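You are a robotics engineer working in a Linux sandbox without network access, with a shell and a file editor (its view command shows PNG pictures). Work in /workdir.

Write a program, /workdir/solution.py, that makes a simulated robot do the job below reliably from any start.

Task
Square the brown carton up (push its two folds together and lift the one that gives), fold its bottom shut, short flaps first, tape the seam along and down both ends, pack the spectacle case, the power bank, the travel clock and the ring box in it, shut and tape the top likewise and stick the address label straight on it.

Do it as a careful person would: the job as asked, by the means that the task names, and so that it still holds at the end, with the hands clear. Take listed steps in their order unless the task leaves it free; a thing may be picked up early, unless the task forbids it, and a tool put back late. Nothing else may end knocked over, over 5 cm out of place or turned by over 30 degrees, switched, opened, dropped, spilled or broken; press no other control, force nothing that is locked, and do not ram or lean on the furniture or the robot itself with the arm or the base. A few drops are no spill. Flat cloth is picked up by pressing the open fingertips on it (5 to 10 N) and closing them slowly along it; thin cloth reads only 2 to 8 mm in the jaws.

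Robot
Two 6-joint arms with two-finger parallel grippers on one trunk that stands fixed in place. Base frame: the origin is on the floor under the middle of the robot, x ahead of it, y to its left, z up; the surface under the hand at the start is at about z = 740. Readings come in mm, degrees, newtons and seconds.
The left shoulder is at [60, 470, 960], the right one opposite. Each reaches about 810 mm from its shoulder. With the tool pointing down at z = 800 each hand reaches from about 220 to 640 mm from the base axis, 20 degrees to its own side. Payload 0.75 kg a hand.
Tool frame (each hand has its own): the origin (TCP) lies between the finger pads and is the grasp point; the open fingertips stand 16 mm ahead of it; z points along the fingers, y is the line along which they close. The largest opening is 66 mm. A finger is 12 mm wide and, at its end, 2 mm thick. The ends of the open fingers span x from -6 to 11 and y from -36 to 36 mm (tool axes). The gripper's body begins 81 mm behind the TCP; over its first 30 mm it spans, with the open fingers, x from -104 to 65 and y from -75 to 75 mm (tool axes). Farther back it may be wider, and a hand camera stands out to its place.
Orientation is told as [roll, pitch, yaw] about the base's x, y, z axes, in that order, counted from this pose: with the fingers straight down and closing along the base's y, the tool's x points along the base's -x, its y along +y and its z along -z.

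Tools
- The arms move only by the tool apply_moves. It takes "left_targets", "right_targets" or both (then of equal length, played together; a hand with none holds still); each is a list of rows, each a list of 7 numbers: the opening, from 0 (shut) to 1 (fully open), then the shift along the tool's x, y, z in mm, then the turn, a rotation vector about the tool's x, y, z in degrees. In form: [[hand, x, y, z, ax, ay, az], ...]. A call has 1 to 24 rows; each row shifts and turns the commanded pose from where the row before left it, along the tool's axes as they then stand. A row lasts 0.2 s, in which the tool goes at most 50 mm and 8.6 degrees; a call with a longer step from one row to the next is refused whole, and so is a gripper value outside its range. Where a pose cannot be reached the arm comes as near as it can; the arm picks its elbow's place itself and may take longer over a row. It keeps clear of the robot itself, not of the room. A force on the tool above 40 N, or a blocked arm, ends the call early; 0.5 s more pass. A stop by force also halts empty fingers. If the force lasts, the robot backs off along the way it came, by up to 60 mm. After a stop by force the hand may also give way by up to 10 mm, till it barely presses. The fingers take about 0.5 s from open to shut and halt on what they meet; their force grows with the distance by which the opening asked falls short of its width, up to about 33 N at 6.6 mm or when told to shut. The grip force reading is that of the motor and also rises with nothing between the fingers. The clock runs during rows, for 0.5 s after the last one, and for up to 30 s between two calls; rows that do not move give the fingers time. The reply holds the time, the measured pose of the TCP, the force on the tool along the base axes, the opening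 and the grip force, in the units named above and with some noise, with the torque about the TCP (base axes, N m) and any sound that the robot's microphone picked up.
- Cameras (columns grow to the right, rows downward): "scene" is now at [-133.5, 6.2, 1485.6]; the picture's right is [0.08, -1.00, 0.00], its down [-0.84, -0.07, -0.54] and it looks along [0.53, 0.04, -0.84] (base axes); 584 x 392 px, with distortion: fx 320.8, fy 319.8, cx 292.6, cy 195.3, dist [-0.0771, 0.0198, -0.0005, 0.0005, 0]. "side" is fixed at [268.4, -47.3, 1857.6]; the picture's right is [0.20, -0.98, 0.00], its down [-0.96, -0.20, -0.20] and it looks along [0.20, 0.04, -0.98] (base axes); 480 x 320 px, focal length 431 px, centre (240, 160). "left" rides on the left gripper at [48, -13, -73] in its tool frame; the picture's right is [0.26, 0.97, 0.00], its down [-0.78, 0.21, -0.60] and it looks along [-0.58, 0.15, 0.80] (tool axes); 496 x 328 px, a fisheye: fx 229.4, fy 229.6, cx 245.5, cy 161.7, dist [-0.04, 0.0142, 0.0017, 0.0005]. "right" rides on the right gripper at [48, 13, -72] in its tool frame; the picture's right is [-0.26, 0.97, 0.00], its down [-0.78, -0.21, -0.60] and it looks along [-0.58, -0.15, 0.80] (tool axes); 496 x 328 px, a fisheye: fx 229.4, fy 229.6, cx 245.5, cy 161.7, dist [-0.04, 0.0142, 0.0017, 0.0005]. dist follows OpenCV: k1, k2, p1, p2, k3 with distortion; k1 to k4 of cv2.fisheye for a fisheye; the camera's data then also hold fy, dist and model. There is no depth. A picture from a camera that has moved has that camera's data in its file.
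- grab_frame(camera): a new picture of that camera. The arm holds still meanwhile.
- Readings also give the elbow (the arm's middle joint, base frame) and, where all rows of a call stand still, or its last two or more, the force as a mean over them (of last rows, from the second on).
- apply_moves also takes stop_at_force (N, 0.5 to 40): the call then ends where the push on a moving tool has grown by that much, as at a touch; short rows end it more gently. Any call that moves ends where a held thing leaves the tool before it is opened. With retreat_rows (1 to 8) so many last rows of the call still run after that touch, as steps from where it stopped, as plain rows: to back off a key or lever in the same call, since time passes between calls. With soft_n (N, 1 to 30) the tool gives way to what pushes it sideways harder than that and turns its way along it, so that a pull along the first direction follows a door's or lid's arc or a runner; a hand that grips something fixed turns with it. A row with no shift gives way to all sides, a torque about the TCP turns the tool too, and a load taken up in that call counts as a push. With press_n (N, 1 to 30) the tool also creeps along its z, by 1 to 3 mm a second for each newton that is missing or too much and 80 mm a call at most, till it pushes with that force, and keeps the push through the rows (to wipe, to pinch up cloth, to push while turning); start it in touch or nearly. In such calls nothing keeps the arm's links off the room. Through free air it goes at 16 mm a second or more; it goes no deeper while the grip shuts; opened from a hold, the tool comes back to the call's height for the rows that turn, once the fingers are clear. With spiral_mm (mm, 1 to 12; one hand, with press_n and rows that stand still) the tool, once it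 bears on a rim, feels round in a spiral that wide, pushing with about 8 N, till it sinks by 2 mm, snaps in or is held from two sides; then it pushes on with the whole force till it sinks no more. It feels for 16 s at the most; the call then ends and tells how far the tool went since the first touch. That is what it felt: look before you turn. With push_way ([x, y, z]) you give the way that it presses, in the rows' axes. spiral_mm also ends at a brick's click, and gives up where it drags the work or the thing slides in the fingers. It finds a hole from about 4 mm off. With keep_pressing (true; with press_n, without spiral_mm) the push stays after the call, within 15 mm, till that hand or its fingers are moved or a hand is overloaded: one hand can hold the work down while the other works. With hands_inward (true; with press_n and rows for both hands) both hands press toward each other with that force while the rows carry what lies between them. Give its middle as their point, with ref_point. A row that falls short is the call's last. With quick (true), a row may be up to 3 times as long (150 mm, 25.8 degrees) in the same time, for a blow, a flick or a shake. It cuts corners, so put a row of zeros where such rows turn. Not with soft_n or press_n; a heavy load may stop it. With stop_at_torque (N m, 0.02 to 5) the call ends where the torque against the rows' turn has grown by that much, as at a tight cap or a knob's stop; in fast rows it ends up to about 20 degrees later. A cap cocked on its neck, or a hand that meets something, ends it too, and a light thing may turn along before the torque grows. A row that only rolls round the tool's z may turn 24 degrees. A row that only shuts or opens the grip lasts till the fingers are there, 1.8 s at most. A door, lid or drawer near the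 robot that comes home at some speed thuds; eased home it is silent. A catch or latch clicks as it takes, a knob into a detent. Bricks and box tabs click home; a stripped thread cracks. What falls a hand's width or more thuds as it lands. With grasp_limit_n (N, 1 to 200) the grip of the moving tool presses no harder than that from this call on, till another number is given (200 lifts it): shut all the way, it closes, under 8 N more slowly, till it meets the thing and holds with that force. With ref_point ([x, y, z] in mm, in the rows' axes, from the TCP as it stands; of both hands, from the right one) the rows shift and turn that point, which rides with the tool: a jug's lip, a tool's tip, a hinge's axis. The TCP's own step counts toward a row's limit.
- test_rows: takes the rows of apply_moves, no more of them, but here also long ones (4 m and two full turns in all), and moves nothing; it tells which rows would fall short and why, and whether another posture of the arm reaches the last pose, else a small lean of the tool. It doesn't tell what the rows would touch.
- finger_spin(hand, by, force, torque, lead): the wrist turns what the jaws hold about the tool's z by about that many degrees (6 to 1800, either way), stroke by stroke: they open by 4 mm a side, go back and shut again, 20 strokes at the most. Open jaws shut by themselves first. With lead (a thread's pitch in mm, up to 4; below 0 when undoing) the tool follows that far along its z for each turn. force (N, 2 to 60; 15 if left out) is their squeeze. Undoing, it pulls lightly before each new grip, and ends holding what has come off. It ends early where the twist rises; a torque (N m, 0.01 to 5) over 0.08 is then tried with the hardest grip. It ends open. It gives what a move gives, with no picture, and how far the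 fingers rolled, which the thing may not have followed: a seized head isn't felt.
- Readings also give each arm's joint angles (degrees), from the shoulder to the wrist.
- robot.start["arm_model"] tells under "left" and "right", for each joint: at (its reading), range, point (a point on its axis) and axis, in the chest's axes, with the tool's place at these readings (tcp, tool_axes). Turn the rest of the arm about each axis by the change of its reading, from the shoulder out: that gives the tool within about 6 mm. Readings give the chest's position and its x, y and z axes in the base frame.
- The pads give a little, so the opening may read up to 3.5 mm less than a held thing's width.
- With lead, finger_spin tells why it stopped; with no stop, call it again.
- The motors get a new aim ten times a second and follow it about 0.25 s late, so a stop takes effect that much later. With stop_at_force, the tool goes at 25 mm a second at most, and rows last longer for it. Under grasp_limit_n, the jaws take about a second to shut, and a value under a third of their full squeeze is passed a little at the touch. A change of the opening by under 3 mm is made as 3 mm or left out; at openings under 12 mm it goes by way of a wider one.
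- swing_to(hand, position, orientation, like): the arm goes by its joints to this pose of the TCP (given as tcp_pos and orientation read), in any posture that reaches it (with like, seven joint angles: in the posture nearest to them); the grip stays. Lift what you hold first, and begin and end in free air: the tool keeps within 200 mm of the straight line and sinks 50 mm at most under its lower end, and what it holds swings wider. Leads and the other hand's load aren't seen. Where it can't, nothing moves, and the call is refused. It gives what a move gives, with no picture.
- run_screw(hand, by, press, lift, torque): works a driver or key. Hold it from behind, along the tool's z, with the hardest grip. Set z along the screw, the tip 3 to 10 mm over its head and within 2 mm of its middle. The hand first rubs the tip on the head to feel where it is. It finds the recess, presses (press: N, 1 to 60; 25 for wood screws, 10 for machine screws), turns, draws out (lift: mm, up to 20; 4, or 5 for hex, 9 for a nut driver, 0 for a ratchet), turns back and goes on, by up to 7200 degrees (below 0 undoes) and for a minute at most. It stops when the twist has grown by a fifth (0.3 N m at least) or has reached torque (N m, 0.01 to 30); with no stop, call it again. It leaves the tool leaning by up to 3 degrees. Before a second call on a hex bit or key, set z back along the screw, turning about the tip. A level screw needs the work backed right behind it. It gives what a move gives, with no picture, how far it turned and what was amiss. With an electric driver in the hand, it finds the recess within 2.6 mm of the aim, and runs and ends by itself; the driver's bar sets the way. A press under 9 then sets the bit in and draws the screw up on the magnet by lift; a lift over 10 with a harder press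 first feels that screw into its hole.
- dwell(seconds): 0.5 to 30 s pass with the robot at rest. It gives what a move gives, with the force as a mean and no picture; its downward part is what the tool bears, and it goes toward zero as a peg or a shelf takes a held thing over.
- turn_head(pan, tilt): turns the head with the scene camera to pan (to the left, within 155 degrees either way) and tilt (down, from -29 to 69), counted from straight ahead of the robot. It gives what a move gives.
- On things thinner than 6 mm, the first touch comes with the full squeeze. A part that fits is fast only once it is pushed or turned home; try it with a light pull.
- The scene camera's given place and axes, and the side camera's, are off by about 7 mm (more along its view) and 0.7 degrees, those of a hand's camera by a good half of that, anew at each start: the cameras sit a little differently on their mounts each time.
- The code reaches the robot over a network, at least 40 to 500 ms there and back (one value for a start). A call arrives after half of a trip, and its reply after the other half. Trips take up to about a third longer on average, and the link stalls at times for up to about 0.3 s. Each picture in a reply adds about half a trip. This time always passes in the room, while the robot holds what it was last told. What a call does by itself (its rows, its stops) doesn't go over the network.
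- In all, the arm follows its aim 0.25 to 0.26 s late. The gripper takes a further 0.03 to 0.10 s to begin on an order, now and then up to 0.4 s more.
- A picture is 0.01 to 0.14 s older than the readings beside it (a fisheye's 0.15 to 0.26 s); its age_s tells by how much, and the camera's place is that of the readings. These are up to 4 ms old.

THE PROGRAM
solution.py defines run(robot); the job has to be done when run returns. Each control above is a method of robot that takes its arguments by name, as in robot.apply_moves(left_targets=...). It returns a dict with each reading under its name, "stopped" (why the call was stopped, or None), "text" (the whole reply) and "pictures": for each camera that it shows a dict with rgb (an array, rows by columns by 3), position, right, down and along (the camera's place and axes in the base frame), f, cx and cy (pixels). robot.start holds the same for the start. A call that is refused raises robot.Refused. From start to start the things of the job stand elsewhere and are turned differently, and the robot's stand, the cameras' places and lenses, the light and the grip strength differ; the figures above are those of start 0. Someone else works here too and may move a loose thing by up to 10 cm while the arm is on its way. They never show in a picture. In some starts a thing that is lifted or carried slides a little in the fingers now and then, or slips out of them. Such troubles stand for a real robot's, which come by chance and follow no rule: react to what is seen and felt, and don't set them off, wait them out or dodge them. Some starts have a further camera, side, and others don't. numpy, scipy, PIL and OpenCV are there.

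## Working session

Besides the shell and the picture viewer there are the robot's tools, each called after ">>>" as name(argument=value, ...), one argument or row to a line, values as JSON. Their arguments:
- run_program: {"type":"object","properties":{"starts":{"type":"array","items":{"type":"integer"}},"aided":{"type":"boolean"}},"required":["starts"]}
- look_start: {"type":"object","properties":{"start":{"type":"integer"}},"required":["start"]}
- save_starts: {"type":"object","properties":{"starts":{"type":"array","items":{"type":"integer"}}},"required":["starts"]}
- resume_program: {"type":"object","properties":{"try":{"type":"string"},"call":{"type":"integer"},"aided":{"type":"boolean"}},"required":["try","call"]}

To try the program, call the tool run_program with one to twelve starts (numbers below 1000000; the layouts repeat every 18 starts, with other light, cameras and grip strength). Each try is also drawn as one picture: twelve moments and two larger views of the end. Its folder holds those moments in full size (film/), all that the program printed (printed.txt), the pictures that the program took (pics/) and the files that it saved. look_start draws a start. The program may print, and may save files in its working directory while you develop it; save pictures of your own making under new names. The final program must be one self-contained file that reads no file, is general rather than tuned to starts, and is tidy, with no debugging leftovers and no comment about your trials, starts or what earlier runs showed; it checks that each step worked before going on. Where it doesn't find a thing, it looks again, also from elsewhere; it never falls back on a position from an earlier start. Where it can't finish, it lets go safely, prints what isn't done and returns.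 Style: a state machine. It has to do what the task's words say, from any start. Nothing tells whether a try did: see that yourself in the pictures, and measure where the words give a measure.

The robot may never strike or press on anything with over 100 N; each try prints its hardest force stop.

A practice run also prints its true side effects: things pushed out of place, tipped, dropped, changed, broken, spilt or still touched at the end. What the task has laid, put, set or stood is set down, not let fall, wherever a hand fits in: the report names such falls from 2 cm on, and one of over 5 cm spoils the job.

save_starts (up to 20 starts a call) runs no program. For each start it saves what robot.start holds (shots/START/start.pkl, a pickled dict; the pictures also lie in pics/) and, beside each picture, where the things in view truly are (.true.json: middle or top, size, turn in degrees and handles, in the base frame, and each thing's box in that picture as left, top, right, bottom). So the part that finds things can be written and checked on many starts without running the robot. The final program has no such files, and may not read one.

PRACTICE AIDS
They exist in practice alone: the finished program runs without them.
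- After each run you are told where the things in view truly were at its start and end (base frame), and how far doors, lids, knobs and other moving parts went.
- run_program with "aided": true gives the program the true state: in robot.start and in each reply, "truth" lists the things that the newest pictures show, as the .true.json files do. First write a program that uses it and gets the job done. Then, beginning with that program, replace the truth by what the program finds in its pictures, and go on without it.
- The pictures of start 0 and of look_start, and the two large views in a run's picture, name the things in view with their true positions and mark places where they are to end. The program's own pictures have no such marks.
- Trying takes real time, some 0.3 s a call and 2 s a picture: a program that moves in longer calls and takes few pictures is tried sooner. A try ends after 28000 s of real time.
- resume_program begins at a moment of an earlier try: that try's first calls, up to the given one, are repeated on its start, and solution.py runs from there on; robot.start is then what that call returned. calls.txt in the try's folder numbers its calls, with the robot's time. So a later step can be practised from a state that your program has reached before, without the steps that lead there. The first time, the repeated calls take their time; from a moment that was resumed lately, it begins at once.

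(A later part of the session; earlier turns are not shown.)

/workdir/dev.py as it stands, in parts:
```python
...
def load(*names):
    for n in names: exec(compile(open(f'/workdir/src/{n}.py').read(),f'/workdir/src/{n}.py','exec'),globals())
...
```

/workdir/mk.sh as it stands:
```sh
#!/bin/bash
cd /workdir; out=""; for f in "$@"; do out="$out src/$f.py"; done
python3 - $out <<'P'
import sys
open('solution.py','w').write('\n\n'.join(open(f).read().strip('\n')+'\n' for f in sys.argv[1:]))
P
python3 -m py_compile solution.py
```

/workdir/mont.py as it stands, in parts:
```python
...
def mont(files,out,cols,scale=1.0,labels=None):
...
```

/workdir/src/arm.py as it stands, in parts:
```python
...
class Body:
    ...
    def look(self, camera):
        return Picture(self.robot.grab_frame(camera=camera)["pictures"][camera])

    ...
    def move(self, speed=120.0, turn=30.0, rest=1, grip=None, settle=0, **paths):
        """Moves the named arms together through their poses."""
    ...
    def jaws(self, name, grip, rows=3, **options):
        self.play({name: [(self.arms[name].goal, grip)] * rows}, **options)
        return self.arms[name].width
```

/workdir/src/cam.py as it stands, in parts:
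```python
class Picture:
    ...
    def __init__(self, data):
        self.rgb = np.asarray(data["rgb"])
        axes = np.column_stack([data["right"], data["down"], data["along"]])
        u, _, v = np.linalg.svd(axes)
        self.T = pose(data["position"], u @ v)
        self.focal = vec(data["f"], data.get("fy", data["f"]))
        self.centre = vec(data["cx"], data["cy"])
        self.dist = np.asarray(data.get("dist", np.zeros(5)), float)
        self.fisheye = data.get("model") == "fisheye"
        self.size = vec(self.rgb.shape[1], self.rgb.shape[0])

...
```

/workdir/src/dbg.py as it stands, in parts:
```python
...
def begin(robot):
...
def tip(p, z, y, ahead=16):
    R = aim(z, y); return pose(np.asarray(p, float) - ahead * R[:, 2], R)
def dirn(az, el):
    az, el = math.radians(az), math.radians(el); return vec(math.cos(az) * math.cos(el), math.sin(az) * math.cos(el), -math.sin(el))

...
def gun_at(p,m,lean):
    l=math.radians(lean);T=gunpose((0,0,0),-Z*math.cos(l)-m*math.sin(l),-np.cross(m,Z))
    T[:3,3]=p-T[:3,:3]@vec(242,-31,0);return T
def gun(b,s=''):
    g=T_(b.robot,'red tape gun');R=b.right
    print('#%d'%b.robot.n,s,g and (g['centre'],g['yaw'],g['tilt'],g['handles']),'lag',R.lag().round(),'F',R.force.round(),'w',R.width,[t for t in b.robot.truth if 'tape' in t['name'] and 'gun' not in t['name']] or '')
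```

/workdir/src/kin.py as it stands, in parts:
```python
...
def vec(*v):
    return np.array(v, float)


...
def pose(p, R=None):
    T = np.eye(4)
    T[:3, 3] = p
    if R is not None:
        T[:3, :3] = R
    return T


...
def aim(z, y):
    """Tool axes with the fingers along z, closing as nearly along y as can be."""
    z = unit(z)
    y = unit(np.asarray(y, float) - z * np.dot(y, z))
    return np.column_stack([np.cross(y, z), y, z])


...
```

View /workdir/runs/026_start10/film.png

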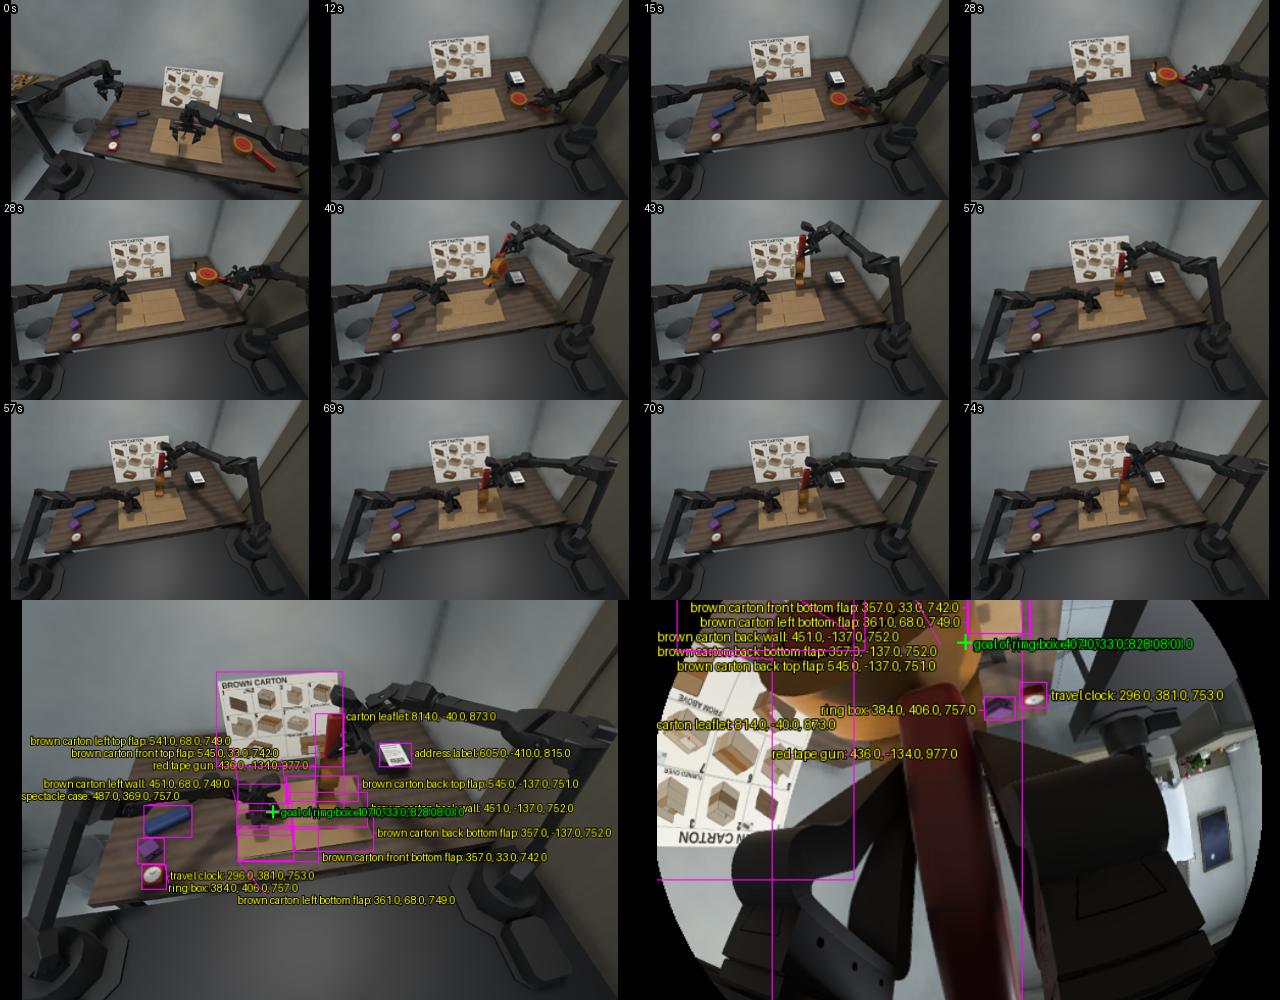

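```bash
cd /workdir; ls -t v | head -40; python3 -c "
import json,glob
d=json.load(open([f for f in glob.glob('shots/10/**/*scene*.true.json',recursive=True)][0]))
for t in d['things']: print(t)
"; cat runs/026*/calls.txt | head -20; cat dev.py mont.py chk.py
```

```text
m.png
a.png
b.png
c.png
{'name': 'brown carton', 'centre': [445.0, 45.0, 742.0], 'size': [240.0, 101.0, 4.0], 'yaw': -90.0, 'tilt': 0, 'foot_top_z': [740.0, 743.0]}
{'name': 'spectacle case', 'centre': [487.0, 369.0, 757.0], 'size': [145.0, 54.0, 34.0], 'yaw': -67.0, 'tilt': 0, 'foot_top_z': [740.0, 774.0], 'box': [205, 230, 247, 250]}
{'name': 'brown carton inside', 'top': [400.0, 45.0, 828.0], 'size': [228.0, 158.0], 'yaw': -90.0}
{'name': 'power bank', 'centre': [599.0, 281.0, 751.0], 'size': [92.0, 44.0, 22.0], 'yaw': -61.0, 'tilt': 0, 'foot_top_z': [740.0, 762.0], 'box': [246, 215, 272, 230]}
{'name': 'travel clock', 'centre': [296.0, 381.0, 753.0], 'size': [55.0, 55.0, 26.0], 'yaw': -83.0, 'tilt': 0, 'foot_top_z': [740.0, 766.0], 'box': [188, 277, 211, 298]}
{'name': 'ring box', 'centre': [384.0, 406.0, 757.0], 'size': [50.0, 50.0, 34.0], 'yaw': -53.0, 'tilt': 0, 'foot_top_z': [740.0, 774.0], 'box': [195, 252, 214, 273]}
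{'name': 'address label', 'centre': [605.0, -410.0, 815.0], 'size': [76.0, 114.0, 0.0], 'yaw': -90.0, 'tilt': 0, 'foot_top_z': [814.0, 816.0], 'box': [445, 222, 473, 241]}
{'name': 'brown carton front bottom flap', 'centre': [351.0, 45.0, 742.0], 'handles': [[316.0, 84.0, 742.0]], 'moves': 'turns', 'axis': [0.0, 1.0, 0.0], 'pivot': [394.0, 45.0, 742.0], 'now': 0.0, 'shut_open': [90.0, 0.0], 'box': [272, 283, 352, 314]}
{'name': 'brown carton back bottom flap', 'centre': [351.0, -125.0, 752.0], 'handles': [[316.0, -164.0, 752.0]], 'moves': 'turns', 'axis': [0.0, -1.0, 0.0], 'pivot': [394.0, -125.0, 752.0], 'now': 0.0, 'shut_open': [90.0, 0.0], 'box': [330, 281, 414, 323]}
{'name': 'brown carton left bottom flap', 'centre': [355.0, 80.0, 749.0], 'handles': [[320.0, 53.0, 750.0]], 'moves': 'turns', 'axis': [0.0, -1.0, 0.03], 'pivot': [398.0, 80.0, 749.0], 'now': 0.0, 'shut_open': [90.0, 0.0], 'box': [272, 273, 330, 306]}
{'name': 'brown carton left wall', 'centre': [445.0, 80.0, 749.0], 'moves': 'turns', 'axis': [-1.0, 0.0, 0.0], 'pivot': [445.0, -5.0, 750.0], 'now': 2.0, 'shut_open': [90.0, 0.0], 'box': [278, 250, 334, 281]}
{'name': 'brown carton back wall', 'centre': [445.0, -125.0, 752.0], 'moves': 'turns', 'axis': [-1.0, 0.0, 0.0], 'pivot': [445.0, -245.0, 750.0], 'now': 178.0, 'shut_open': [90.0, 0.0], 'box': [331, 256, 413, 296]}
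{'name': 'brown carton front top flap', 'centre': [539.0, 45.0, 742.0], 'handles': [[574.0, 45.0, 742.0]], 'moves': 'turns', 'axis': [0.0, -1.0, 0.0], 'pivot': [496.0, 45.0, 742.0], 'now': 0.0, 'shut_open': [90.0, 0.0]}
{'name': 'brown carton left top flap', 'centre': [535.0, 80.0, 749.0], 'handles': [[570.0, 80.0, 749.0]], 'moves': 'turns', 'axis': [0.0, 1.0, -0.03], 'pivot': [492.0, 80.0, 749.0], 'now': 0.0, 'shut_open': [90.0, 0.0], 'box': [285, 232, 335, 254]}
{'name': 'brown carton back top flap', 'centre': [539.0, -125.0, 752.0], 'handles': [[574.0, -125.0, 752.0]], 'moves': 'turns', 'axis': [0.0, 1.0, 0.0], 'pivot': [496.0, -125.0, 752.0], 'now': 0.0, 'shut_open': [90.0, 0.0], 'box': [335, 238, 407, 267]}
{'name': 'red tape gun', 'centre': [411.0, -396.0, 769.0], 'size': [307.0, 125.0, 58.0], 'yaw': 45.0, 'tilt': 0, 'foot_top_z': [740.0, 798.0], 'handles': [[357.0, -474.0, 769.0]], 'box': [426, 252, 524, 338]}
1 1.4 s turn_head
2 7.0 s apply_moves
3 8.3 s apply_moves
4 9.9 s apply_moves
5 12.2 s apply_moves
6 13.2 s apply_moves
7 14.3 s apply_moves
8 14.4 s grab_frame
9 14.7 s grab_frame
10 16.6 s apply_moves
11 17.7 s apply_moves
12 18.7 s apply_moves
13 18.9 s grab_frame
14 21.0 s apply_moves
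15 23.7 s apply_moves
16 28.1 s apply_moves
17 28.3 s grab_frame
18 28.5 s grab_frame
19 34.2 s dwell
20 39.7 s apply_moves
import sys,pickle,json,glob
def load(*names):
    for n in names: exec(compile(open(f'/workdir/src/{n}.py').read(),f'/workdir/src/{n}.py','exec'),globals())
load('kin','cam')
from mont import mont
np.set_printoptions(precision=2,suppress=True,linewidth=220)
def loadpic(f):
    d=json.load(open(f.replace('.png','.json')));d['rgb']=cv2.imread(f)[:,:,::-1].copy();return d
def draw(im,P,pts,col,T=None,s=1,closed=True):
    pts=np.asarray(pts,float);n=len(pts)
    for i in range(n if closed else n-1):
        uv=P.project(np.linspace(pts[i],pts[(i+1)%n],12),T)
        cv2.polylines(im,[np.round(((uv+.5)*s-.5)*16).clip(-1e6,1e6).astype(np.int32)],False,col,1,cv2.LINE_AA,4)
def ortho(P,z,x0=0,x1=1000,y0=-750,y1=650,s=0.7,grid=100):
    yy,xx=np.meshgrid(np.arange(y1,y0,-1/s),np.arange(x1,x0,-1/s))
    uv=P.project(np.stack([xx,yy,np.full_like(xx,z)],-1).reshape(-1,3)).reshape(xx.shape+(2,)).astype(np.float32)
    im=cv2.remap(P.rgb[:,:,::-1],uv[...,0],uv[...,1],cv2.INTER_CUBIC);im=(255*(im/255.)**.7).astype(np.uint8)
    if grid:
      for x in range(-(-x0//grid)*grid,x1,grid):
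        cv2.putText(im,str(x),(0,int((x1-x)*s)+3),0,.35,(0,255,0))
        for y in range(-(-y0//grid)*grid,y1,grid): cv2.circle(im,(int((y1-y)*s),int((x1-x)*s)),1,(0,0,255),-1)
      for y in range(-(-y0//grid)*grid,y1,grid): cv2.putText(im,str(y),(int((y1-y)*s)-10,25),0,.35,(0,255,0))
    return im
import sys,cv2,numpy as np
def mont(files,out,cols,scale=1.0,labels=None):
    ims=[cv2.imread(f) if isinstance(f,str) else f for f in files]
    ims=[cv2.resize(i,None,fx=scale,fy=scale,interpolation=cv2.INTER_CUBIC if scale>1 else cv2.INTER_AREA) for i in ims]
    h=max(i.shape[0] for i in ims);w=max(i.shape[1] for i in ims)
    rows=(len(ims)+cols-1)//cols
    M=np.zeros((rows*h,cols*w,3),np.uint8)
    for k,i in enumerate(ims):
        r,c=divmod(k,cols);M[r*h:r*h+i.shape[0],c*w:c*w+i.shape[1]]=i
        l=labels[k] if labels else (files[k][-28:] if isinstance(files[k],str) else str(k))
        cv2.putText(M,l,(c*w+3,r*h+12),0,0.4,(0,255,255),1)
    cv2.imwrite(out,M)
if __name__=='__main__':
    mont(sys.argv[4:],sys.argv[1],int(sys.argv[2]),float(sys.argv[3]))
import dev;from dev import *
dev.load('arm','dbg');globals().update({k:v for k,v in vars(dev).items() if not k.startswith('_')})
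KL,KR=Kinematics('left'),Kinematics('right')
```

```bash
cd /workdir; cat > src/e9.py <<'E'
def run(robot):
    b,ck,ex=begin(robot);L,R=b.left,b.right
    g=math.radians(45);grip=pose((45,0,0),aim((math.sin(g),0,-math.cos(g)),(0,-1,0)))
    m=-X
    b.jaws('left',1)
    b.move(left=tip((500,-40,775),dirn(-90,55),X),speed=50)
    for z in (790,760,750,742,735,728):
        b.move(right=gun_at(vec(520,-130,z),m,0)@grip,speed=30,rest=3);gun(b,z);b.look('left')
    for x in (500,480,460,440):
        b.move(right=gun_at(vec(x,-130,730),m,0)@grip,speed=30,rest=3);gun(b,x);b.look('left')
    b.look('scene')
    b.move(right=gun_at(vec(440,-130,790),m,0)@grip,speed=30,rest=3);gun(b,'up');b.look('left');b.look('scene')
    print([t['name'] for t in b.robot.truth])
E
./mk.sh kin cam arm dbg e9
```

```text
(no output)
```

>>> resume_program(
  try="runs/026_start10",
  call=26,
  aided=true,
)

```text
start 10: the program ran to its end; ended at 80 s after 26 calls; force stops 0; side effects: parcel gun is still touched; picture: runs/027_start10/film.png
truly, at the start (base frame, mm): brown carton middle [445.0, 45.0, 742.0], turned -90.0 degrees; spectacle case middle [487.0, 369.0, 757.0], turned -67.0 degrees; brown carton inside top [400.0, 45.0, 828.0], turned -90.0 degrees; power bank middle [599.0, 281.0, 751.0], turned -61.0 degrees; travel clock middle [296.0, 381.0, 753.0], turned -83.0 degrees; ring box middle [384.0, 406.0, 757.0], turned -53.0 degrees; address label middle [605.0, -410.0, 815.0], turned -90.0 degrees; brown carton front bottom flap middle [351.0, 45.0, 742.0], turned to 0.0 degrees (shut 90.0, open 0.0); brown carton back bottom flap middle [351.0, -125.0, 752.0], turned to 0.0 degrees (shut 90.0, open 0.0); brown carton left bottom flap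 middle [355.0, 80.0, 749.0], turned to 0.0 degrees (shut 90.0, open 0.0); brown carton left wall middle [445.0, 80.0, 749.0], turned to 2.0 degrees (shut 90.0, open 0.0); brown carton back wall middle [445.0, -125.0, 752.0], turned to 178.0 degrees (shut 90.0, open 0.0); brown carton front top flap middle [539.0, 45.0, 742.0], turned to 0.0 degrees (shut 90.0, open 0.0); brown carton left top flap middle [535.0, 80.0, 749.0], turned to 0.0 degrees (shut 90.0, open 0.0); brown carton back top flap middle [539.0, -125.0, 752.0], turned to 0.0 degrees (shut 90.0, open 0.0); red tape gun middle [411.0, -396.0, 769.0], turned 45.0 degrees
truly, at the end (base frame, mm): spectacle case middle [487.0, 369.0, 757.0], turned -67.0 degrees; brown carton inside top [431.0, 23.0, 828.0], turned -94.0 degrees; power bank middle [599.0, 281.0, 751.0], turned -61.0 degrees; travel clock middle [296.0, 381.0, 753.0], turned -83.0 degrees; ring box middle [384.0, 406.0, 757.0], turned -53.0 degrees; address label middle [605.0, -410.0, 815.0], turned -90.0 degrees; red tape gun middle [496.0, -138.0, 935.0], turned 169.0 degrees; brown carton front top flap middle [569.0, 14.0, 742.0], turned to 0.0 degrees (shut 90.0, open 0.0); brown carton left wall middle [478.0, 55.0, 749.0], turned to 2.0 degrees (shut 90.0, open 0.0); brown carton left top flap middle [568.0, 50.0, 749.0], turned to 0.0 degrees (shut 90.0, open 0.0); brown carton front bottom flap middle [382.0, 26.0, 742.0], turned to 0.0 degrees (shut 90.0, open 0.0); brown carton back wall middle [465.0, -149.0, 752.0], turned to 178.0 degrees (shut 90.0, open 0.0); brown carton left bottom flap middle [388.0, 61.0, 749.0], turned to 0.0 degrees (shut 90.0, open 0.0); brown carton back top flap middle [559.0, -155.0, 751.0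], turned to 0.3 degrees (shut 90.0, open 0.0); brown carton back bottom flap middle [372.0, -144.0, 752.0], turned to 0.0 degrees (shut 90.0, open 0.0); carton leaflet middle [814.0, -40.0, 873.0], turned -90.0 degrees
truly, parts that move: brown carton front bottom flap turns from 90 (shut) to 0 (open) degrees: 0 at the start, 0 to 0 on the way, 0 at the end; brown carton back bottom flap turns from 90 (shut) to 0 (open) degrees: 0 at the start, 0 to 0 on the way, 0 at the end; brown carton left bottom flap turns from 90 (shut) to 0 (open) degrees: 0 at the start, 0 to 0 on the way, 0 at the end; brown carton left wall turns from 90 (shut) to 0 (open) degrees: 2 at the start, 2 to 2 on the way, 2 at the end; brown carton back wall turns from 90 (shut) to 0 (open) degrees: 178 at the start, 178 to 178 on the way, 178 at the end; brown carton front top flap turns from 90 (shut) to 0 (open) degrees: 0 at the start, 0 to 0.1 on the way, 0 at the end; brown carton left top flap turns from 90 (shut) to 0 (open) degrees: 0 at the start, 0 to 0 on the way, 0 at the end; brown carton back top flap turns from 90 (shut) to 0 (open) degrees: 0 at the start, 0 to 0.3 on the way, 0.3 at the end
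resumed /workdir/runs/026_start10/ck_stood_26.pkl
#29 790 ([577.0, -136.0, 943.0], 77.0, 94, [[558.0, -142.0, 1036.0]]) lag [-7.  7. -4.] F [4. 1. 2.] w 21.7 
#31 760 ([577.0, -136.0, 912.0], 77.0, 94, [[558.0, -142.0, 1005.0]]) lag [-7.  7. -4.] F [4. 1. 1.] w 21.7 
#33 750 ([578.0, -135.0, 907.0], 76.0, 95, [[559.0, -141.0, 1000.0]]) lag [-8.  6. -9.] F [4. 0. 4.] w 21.7 
#35 742 ([579.0, -133.0, 907.0], 80.0, 94, [[561.0, -139.0, 1000.0]]) lag [ -9.   4. -16.] F [ 8.  2. 10.] w 21.7 
#37 735 ([580.0, -132.0, 906.0], 85.0, 94, [[562.0, -137.0, 999.0]]) lag [-10.   3. -23.] F [12.  3. 14.] w 21.7 
#39 728 ([581.0, -132.0, 906.0], 87.0, 94, [[563.0, -136.0, 999.0]]) lag [-11.   2. -29.] F [10.  3. 16.] w 21.7 
#41 500 ([562.0, -134.0, 906.0], 76.0, 93, [[543.0, -138.0, 1000.0]]) lag [-11.   4. -28.] F [17.  5.  9.] w 21.7 
#43 480 ([543.0, -135.0, 906.0], 71.0, 93, [[524.0, -138.0, 1000.0]]) lag [-13.   5. -28.] F [16.  5.  9.] w 21.7 
#45 460 ([523.0, -135.0, 906.0], 73.0, 93, [[504.0, -138.0, 1000.0]]) lag [-12.   5. -28.] F [15.  4. 10.] w 21.7 
#47 440 ([504.0, -134.0, 906.0], 71.0, 93, [[485.0, -137.0, 1000.0]]) lag [-13.   4. -28.] F [14.  4. 10.] w 21.7 
#50 up ([496.0, -138.0, 935.0], 169.0, 90, [[481.0, -138.0, 1029.0]]) lag [-8.  7.  3.] F [  1.   0. -12.] w 21.7 
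['spectacle case', 'brown carton inside', 'power bank', 'travel clock', 'ring box', 'address label', 'red tape gun', 'brown carton front top flap', 'brown carton left wall', 'brown carton left top flap', 'brown carton front bottom flap', 'brown carton back wall', 'brown carton left bottom flap', 'brown carton back top flap', 'brown carton back bottom flap', 'carton leaflet']
```

```bash
cd /workdir; ls runs/027*/pics/*.png; cat > rot.py <<'E'
import sys,cv2,numpy as np
from mont import mont
out,cols,scale=sys.argv[1],int(sys.argv[2]),float(sys.argv[3]);fs=sys.argv[4:]
ims=[]
for f in fs:
    im=cv2.imread(f)
    if 'left' in f or 'right' in f: im=im[::-1,::-1].copy()
    ims.append((255*(im/255.)**.7).astype(np.uint8))
mont(ims,out,cols,scale,[f[-14:] for f in fs])
E
python3 rot.py v/m.png 3 0.9 $(ls runs/027*/pics/*left.png | tail -11 | sed -n '1p;3p;5p;6p;7p;8p;9p;10p;11p')
```

```text
runs/027_start10/pics/039_left.png
runs/027_start10/pics/042_left.png
runs/027_start10/pics/044_left.png
runs/027_start10/pics/046_left.png
runs/027_start10/pics/049_left.png
runs/027_start10/pics/051_left.png
runs/027_start10/pics/053_left.png
runs/027_start10/pics/056_left.png
runs/027_start10/pics/058_left.png
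runs/027_start10/pics/060_left.png
runs/027_start10/pics/061_scene.png
runs/027_start10/pics/063_left.png
runs/027_start10/pics/064_scene.png
```

View /workdir/v/m.png

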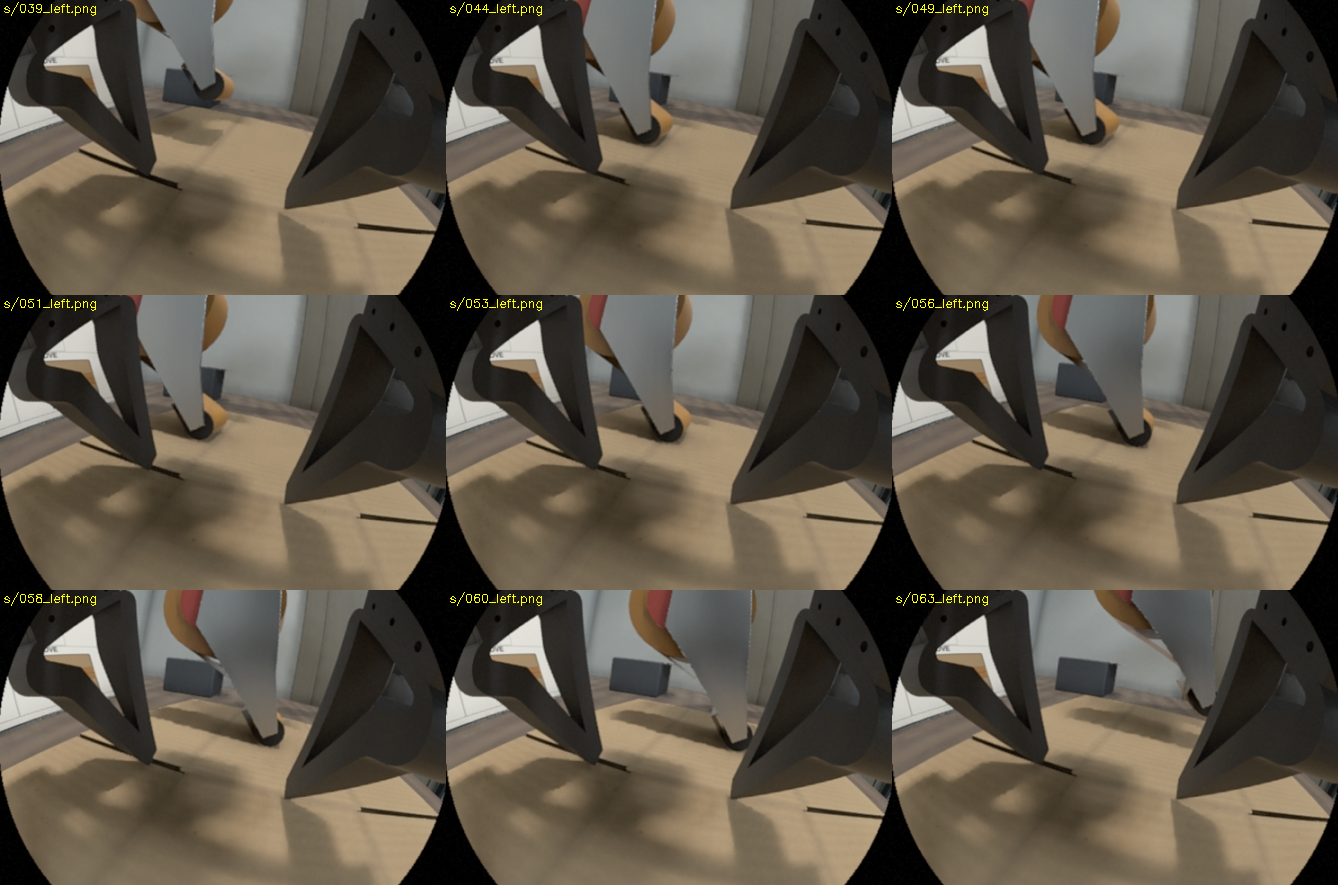

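```bash
cd /workdir; cat > src/e9.py <<'E'
def run(robot):
    b,ck,ex=begin(robot);L,R=b.left,b.right
    g=math.radians(45);grip=pose((45,0,0),aim((math.sin(g),0,-math.cos(g)),(0,-1,0)))
    m=-X
    b.jaws('left',1)
    b.move(left=tip((500,-40,800),dirn(-90,45),X),speed=50)
    b.move(right=gun_at(vec(500,-100,835),m,0)@grip,speed=50,rest=3);gun(b,'close');b.look('left')
    b.move(right=gun_at(vec(500,-100,835),m,40)@grip,speed=50,rest=3);gun(b,'close');b.look('left')
    b.move(right=gun_at(vec(520,-130,790),m,40)@grip,left=tip((500,-40,775),dirn(-90,55),X),speed=50)
    for z in (770,760,750,742,735):
        b.move(right=gun_at(vec(520,-130,z),m,40)@grip,speed=30,rest=3);gun(b,z)
    b.look('left')
    for x in (500,480,460,440):
        b.move(right=gun_at(vec(x,-130,735),m,40)@grip,speed=30,rest=3);gun(b,x);b.look('left')
    b.look('scene')
    b.move(right=gun_at(vec(440,-130,790),m,40)@grip,speed=30,rest=3);gun(b,'up');b.look('left');b.look('scene')
E
./mk.sh kin cam arm dbg e9
```

```text
(no output)
```

>>> resume_program(
  try="runs/026_start10",
  call=26,
  aided=true,
)

```text
start 10: the program ran to its end; ended at 80 s after 25 calls; force stops 0; side effects: parcel gun is still touched; picture: runs/028_start10/film.png
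truly, at the start (base frame, mm): brown carton middle [445.0, 45.0, 742.0], turned -90.0 degrees; spectacle case middle [487.0, 369.0, 757.0], turned -67.0 degrees; brown carton inside top [400.0, 45.0, 828.0], turned -90.0 degrees; power bank middle [599.0, 281.0, 751.0], turned -61.0 degrees; travel clock middle [296.0, 381.0, 753.0], turned -83.0 degrees; ring box middle [384.0, 406.0, 757.0], turned -53.0 degrees; address label middle [605.0, -410.0, 815.0], turned -90.0 degrees; brown carton front bottom flap middle [351.0, 45.0, 742.0], turned to 0.0 degrees (shut 90.0, open 0.0); brown carton back bottom flap middle [351.0, -125.0, 752.0], turned to 0.0 degrees (shut 90.0, open 0.0); brown carton left bottom flap middle [355.0, 80.0, 749.0], turned to 0.0 degrees (shut 90.0, open 0.0); brown carton left wall middle [445.0, 80.0, 749.0], turned to 2.0 degrees (shut 90.0, open 0.0); brown carton back wall middle [445.0, -125.0, 752.0], turned to 178.0 degrees (shut 90.0, open 0.0); brown carton front top flap middle [539.0, 45.0, 742.0], turned to 0.0 degrees (shut 90.0, open 0.0); brown carton left top flap middle [535.0, 80.0, 749.0], turned to 0.0 degrees (shut 90.0, open 0.0); brown carton back top flap middle [539.0, -125.0, 752.0], turned to 0.0 degrees (shut 90.0, open 0.0); red tape gun middle [411.0, -396.0, 769.0], turned 45.0 degrees
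truly, at the end (base frame, mm): spectacle case middle [487.0, 369.0, 757.0], turned -67.0 degrees; brown carton inside top [413.0, 31.0, 828.0], turned -91.0 degrees; power bank middle [599.0, 281.0, 751.0], turned -61.0 degrees; travel clock middle [296.0, 381.0, 753.0], turned -83.0 degrees; ring box middle [384.0, 406.0, 757.0], turned -53.0 degrees; address label middle [605.0, -410.0, 815.0], turned -90.0 degrees; brown carton front top flap middle [551.0, 28.0, 742.0], turned to 0.0 degrees (shut 90.0, open 0.0); red tape gun middle [432.0, -137.0, 959.0], turned 3.0 degrees; brown carton left top flap middle [548.0, 63.0, 749.0], turned to 0.0 degrees (shut 90.0, open 0.0); brown carton left wall middle [458.0, 65.0, 749.0], turned to 2.0 degrees (shut 90.0, open 0.0); brown carton back wall middle [454.0, -140.0, 752.0], turned to 178.0 degrees (shut 90.0, open 0.0); brown carton back top flap middle [548.0, -142.0, 751.0], turned to 0.3 degrees (shut 90.0, open 0.0); brown carton front bottom flap middle [364.0, 31.0, 742.0], turned to 0.0 degrees (shut 90.0, open 0.0); brown carton left bottom flap middle [368.0, 66.0, 749.0], turned to 0.0 degrees (shut 90.0, open 0.0); brown carton back bottom flap middle [360.0, -138.0, 752.0], turned to 0.0 degrees (shut 90.0, open 0.0); carton leaflet middle [814.0, -40.0, 873.0], turned -90.0 degrees
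truly, parts that move: brown carton front bottom flap turns from 90 (shut) to 0 (open) degrees: 0 at the start, 0 to 0 on the way, 0 at the end; brown carton back bottom flap turns from 90 (shut) to 0 (open) degrees: 0 at the start, 0 to 0 on the way, 0 at the end; brown carton left bottom flap turns from 90 (shut) to 0 (open) degrees: 0 at the start, 0 to 0 on the way, 0 at the end; brown carton left wall turns from 90 (shut) to 0 (open) degrees: 2 at the start, 2 to 2 on the way, 2 at the end; brown carton back wall turns from 90 (shut) to 0 (open) degrees: 178 at the start, 178 to 178 on the way, 178 at the end; brown carton front top flap turns from 90 (shut) to 0 (open) degrees: 0 at the start, 0 to 0 on the way, 0 at the end; brown carton left top flap turns from 90 (shut) to 0 (open) degrees: 0 at the start, 0 to 0 on the way, 0 at the end; brown carton back top flap turns from 90 (shut) to 0 (open) degrees: 0 at the start, 0 to 0.4 on the way, 0.3 at the end
, [[380.0, -140.0, 967.0]]) lag [ -8.   5. -29.] F [12.  6. -6.] w 21.7 
LIMIT right [  39.5   11.4  128.1  135.    21.3 -196.8] 0
LIMIT right [  40.1   10.9  128.9  136.7   21.3 -198.1] 0
LIMIT right [  40.7   10.4  129.8  138.5   21.2 -199.5] 0
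LIMIT right [  41.3    9.9  130.6  140.2   21.2 -200.9] 0
LIMIT right [  41.3    9.9  130.6  140.2   21.2 -200.9] 0
LIMIT right [  41.3    9.9  130.6  140.2   21.2 -200.9] 0
LIMIT right [  41.3    9.9  130.6  140.2   21.2 -200.9] 0
#42 480 ([452.0, -137.0, 906.0], 3.0, 92, [[380.0, -140.0, 967.0]]) lag [-28.   5. -29.] F [10.  6. -7.] w 21.7 
LIMIT right [  41.9    9.4  131.4  142.    21.2 -202.3] 0
LIMIT right [  42.6    8.9  132.2  143.8   21.2 -203.6] 0
LIMIT right [  43.2    8.3  132.9  145.6   21.1 -205. ] 0
LIMIT right [  43.9    7.8  133.7  147.5   21.1 -206.4] 0
LIMIT right [  43.9    7.8  133.7  147.5   21.1 -206.4] 0
LIMIT right [  43.9    7.8  133.7  147.5   21.1 -206.4] 0
LIMIT right [  43.9    7.8  133.7  147.5   21.1 -206.4] 0
#44 460 ([432.0, -138.0, 906.0], 3.0, 92, [[361.0, -140.0, 969.0]]) lag [-29.   5. -31.] F [12.  6. -7.] w 21.7 
LIMIT right [  44.6    7.4  134.5  149.3   21.1 -207.8] 0
LIMIT right [  45.4    6.9  135.2  151.2   21.1 -209.3] 0
LIMIT right [  46.1    6.4  136.   153.1   21.1 -210.7] 0
LIMIT right [  46.8    5.9  136.7  155.1   21.2 -212.1] 0
LIMIT right [  46.8    5.9  136.7  155.1   21.2 -212.1] 0
LIMIT right [  46.8    5.9  136.7  155.1   21.2 -212.1] 0
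LIMIT right [  46.8    5.9  136.7  155.1   21.2 -212.1] 0
#46 440 ([431.0, -138.0, 906.0], 3.0, 92, [[360.0, -140.0, 969.0]]) lag [-48.   5. -31.] F [10.  6. -6.] w 21.7 
LIMIT right [  46.8    4.9  136.4  153.7   20.  -210.6] 0
LIMIT right [  46.8    3.9  136.2  152.1   18.9 -208.9] 0
LIMIT right [  46.8    3.   135.9  150.3   17.9 -207. ] 0
LIMIT right [  46.8    2.   135.6  148.2   16.8 -204.9] 0
LIMIT right [  46.8    1.1  135.3  145.9   15.8 -202.5] 0
LIMIT right [  46.8    0.2  134.9  143.3   14.7 -199.8] 0
LIMIT right [  46.8   -0.6  134.5  140.3   13.8 -196.7] 0
LIMIT right [  46.8   -1.5  134.1  136.9   12.8 -193.1] 0
LIMIT right [  46.8   -2.3  133.7  132.9   12.  -189.1] 0
LIMIT right [  46.8   -3.1  133.3  128.3   11.2 -184.4] 0
LIMIT right [  46.8   -3.1  133.3  128.3   11.2 -184.4] 0
LIMIT right [  46.8   -3.1  133.3  128.3   11.2 -184.4] 0
LIMIT right [  46.8   -3.1  133.3  128.3   11.2 -184.4] 0
#49 up ([432.0, -137.0, 958.0], 3.0, 92, [[362.0, -139.0, 1022.0]]) lag [-49.   5. -27.] F [  0.   2. -10.] w 21.7
```

```bash
cd /workdir; python3 rot.py v/m.png 3 0.9 $(ls runs/028*/pics/*left.png) $(ls runs/028*/pics/*scene.png|tail -1)
```

```text
(no output)
```

View /workdir/v/m.png

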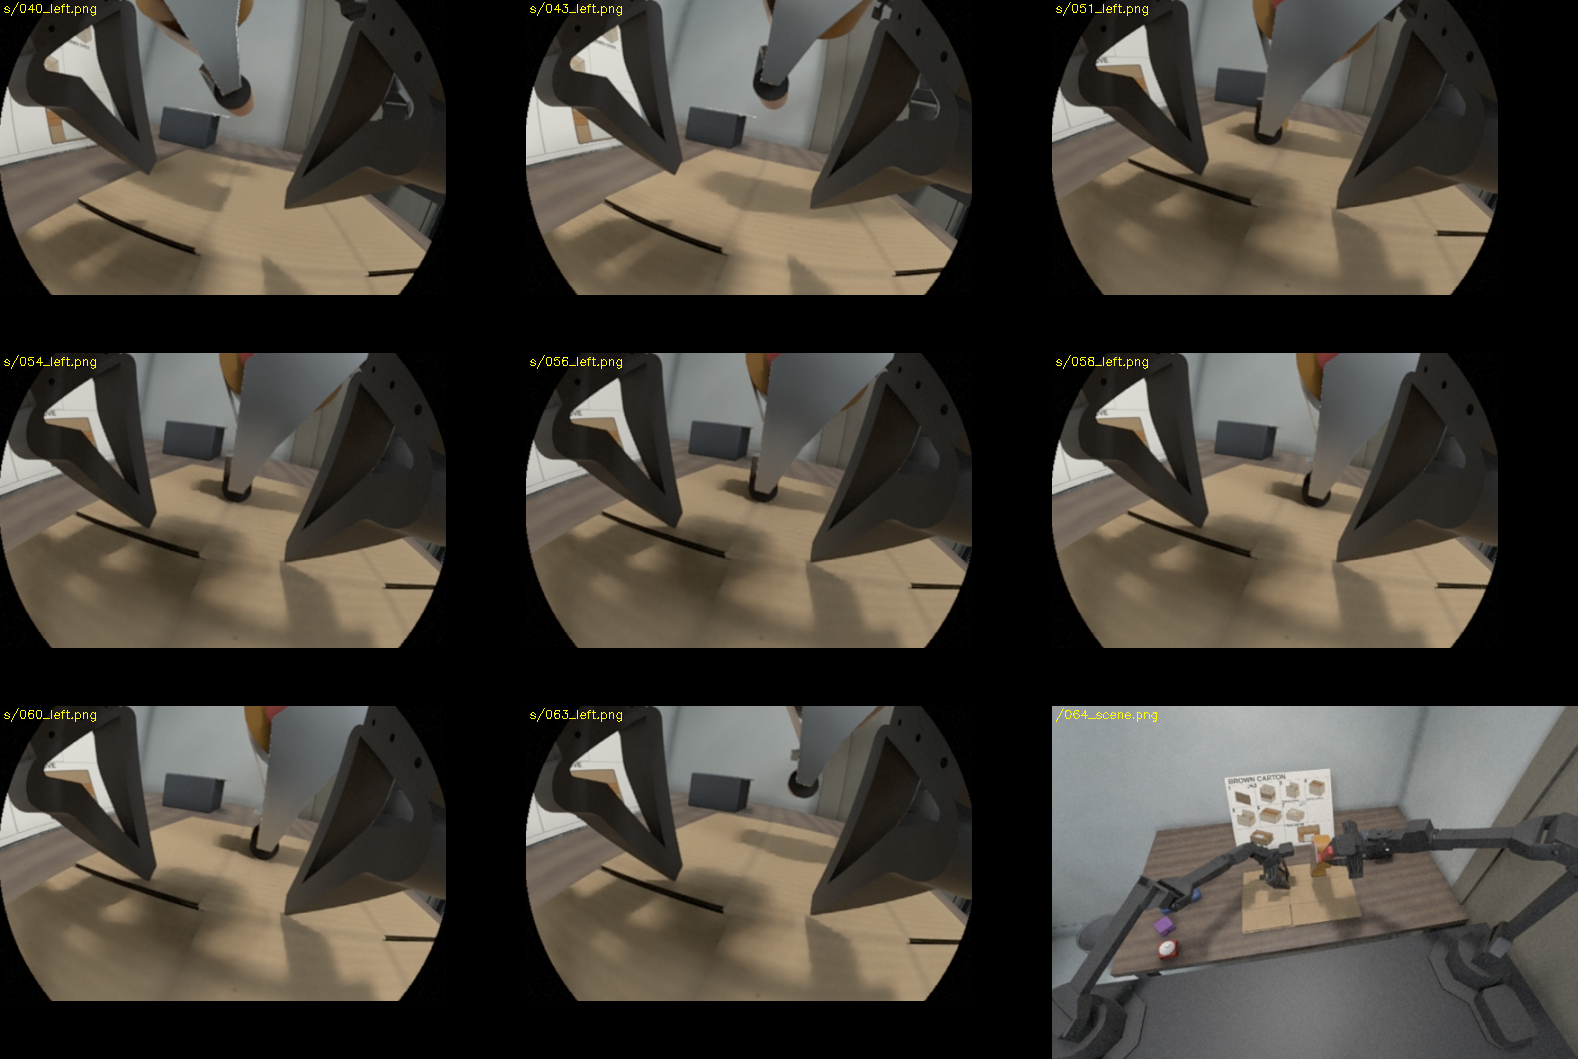

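```bash
cd /workdir; python3 -c "
import cv2,numpy as np
from mont import mont
I=[]
for f,x,y in (('028_start10/pics/040_left',170,0),('028_start10/pics/043_left',190,0),('027_start10/pics/039_left',130,0),('027_start10/pics/044_left',130,40),('028_start10/pics/054_left',180,40),('028_start10/pics/063_left',220,0)):
    im=cv2.imread('runs/%s.png'%f)[::-1,::-1][y:y+150,x:x+150];I.append((255*(im/255.)**.6).astype(np.uint8))
mont(I,'v/m.png',3,3.2)
"; head -12 runs/028*/printed.txt
```

```text
resumed /workdir/runs/026_start10/ck_stood_26.pkl
#29 close ([560.0, -106.0, 976.0], 88.0, 94, [[542.0, -112.0, 1069.0]]) lag [-11.   8.   7.] F [26. 11.  0.] w 21.7 
#31 close ([452.0, -108.0, 983.0], 3.0, 94, [[378.0, -111.0, 1043.0]]) lag [-7.  6. -4.] F [12.  9. -5.] w 21.7 
#34 770 ([470.0, -140.0, 919.0], 3.0, 93, [[397.0, -142.0, 980.0]]) lag [-6.  7. -7.] F [1. 1. 2.] w 21.7 
LIMIT right [  36.7    9.8  122.3  113.3   18.7 -175.8] 0
LIMIT right [  36.7   10.5  122.6  115.8   19.1 -178.5] 0
LIMIT right [  36.7   10.5  122.6  115.8   19.1 -178.5] 0
LIMIT right [  36.7   10.5  122.6  115.8   19.1 -178.5] 0
LIMIT right [  36.7   10.5  122.6  115.8   19.1 -178.5] 0
#35 760 ([469.0, -139.0, 909.0], 3.0, 93, [[396.0, -142.0, 970.0]]) lag [-5.  6. -7.] F [-1.  1.  1.] w 21.7 
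LIMIT right [  36.7   11.2  122.9  118.2   19.6 -181. ] 0
LIMIT right [  36.7   11.9  123.1  120.5   20.  -183.5] 0
```

View /workdir/v/m.png

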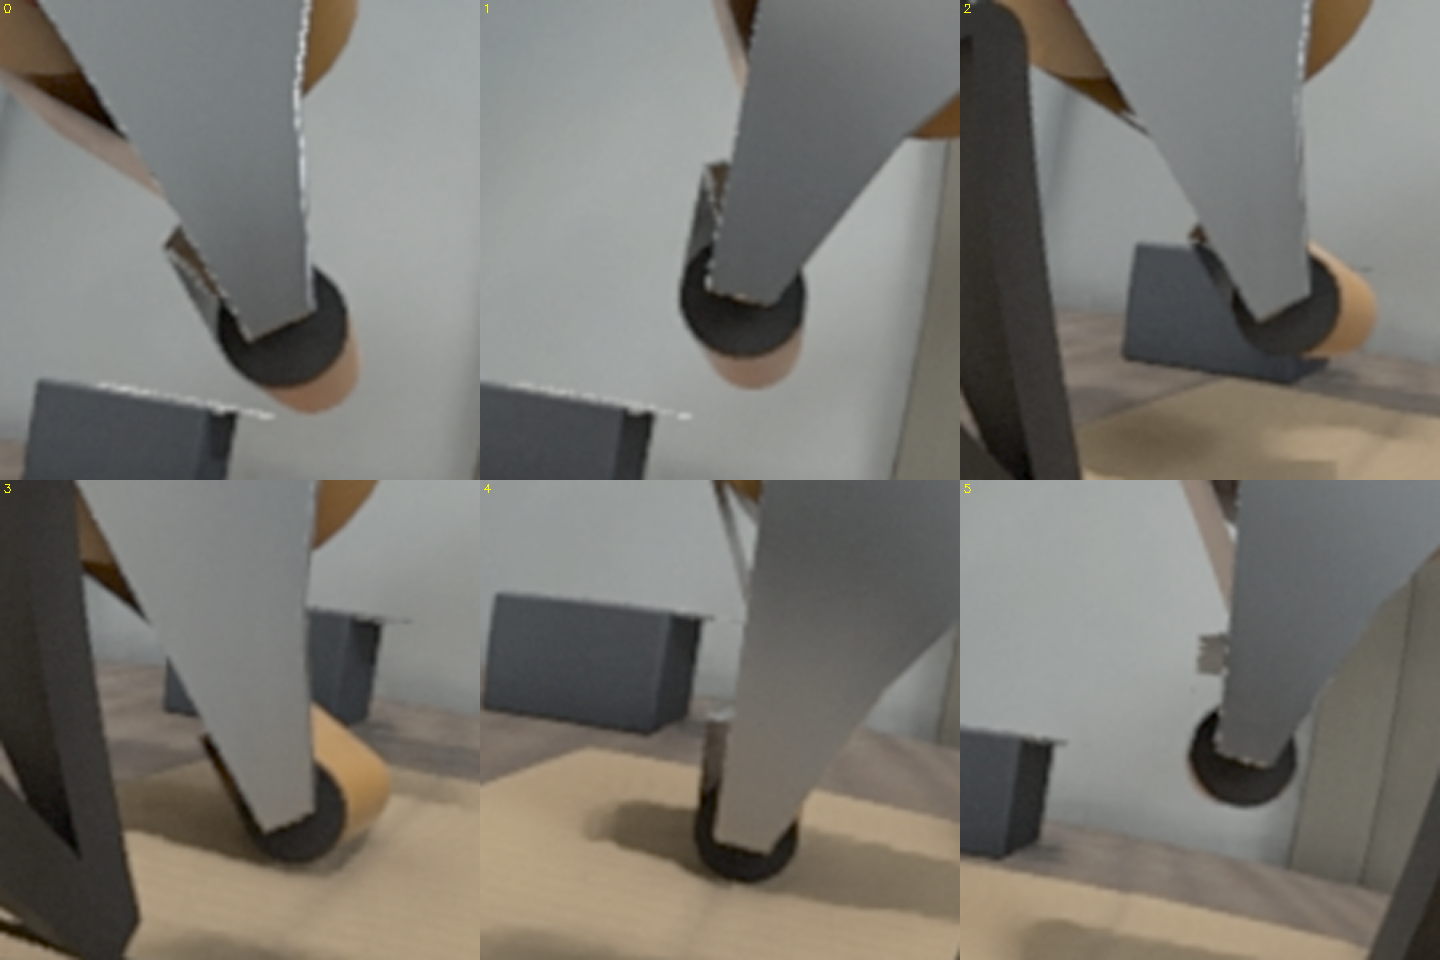

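```bash
cd /workdir; python3 - <<'E'
from chk import *
best=[]
for f in glob.glob('runs/0[01]*/pics/*_[lr]*.png'):
    d=json.load(open(f.replace('.png','.json')))
    p=np.array(d['position']);a=np.array(d['along']);v=np.array([814,-40,873])-p
    c=a@v/np.linalg.norm(v)
    if c>.8: best.append((np.linalg.norm(v),c,f))
for b in sorted(best)[:8]: print(b)
E
```

```text
(np.float64(304.8667577811658), np.float64(0.9765279828038771), 'runs/003_start1/pics/071_right.png')
(np.float64(328.0063718893278), np.float64(0.9870953363956114), 'runs/003_start1/pics/073_right.png')
(np.float64(416.4841653652633), np.float64(0.8470952543672029), 'runs/004_start1/pics/042_left.png')
(np.float64(417.6004310342603), np.float64(0.8408624941557876), 'runs/004_start10/pics/041_left.png')
(np.float64(418.13472709163966), np.float64(0.8473191941370418), 'runs/004_start7/pics/041_left.png')
(np.float64(435.440719271866), np.float64(0.8661563866389849), 'runs/004_start7/pics/009_left.png')
(np.float64(435.5080366652262), np.float64(0.862423648656378), 'runs/004_start10/pics/009_left.png')
(np.float64(436.4483474593528), np.float64(0.8650148458522012), 'runs/004_start1/pics/009_left.png')
```

```bash
cd /workdir; python3 -c "
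import cv2
im=cv2.imread('runs/003_start1/pics/071_right.png')[20:300,80:420]
cv2.imwrite('v/m.png',cv2.resize(im,None,fx=3.3,fy=3.3,interpolation=cv2.INTER_CUBIC))"
```

```text
(no output)
```

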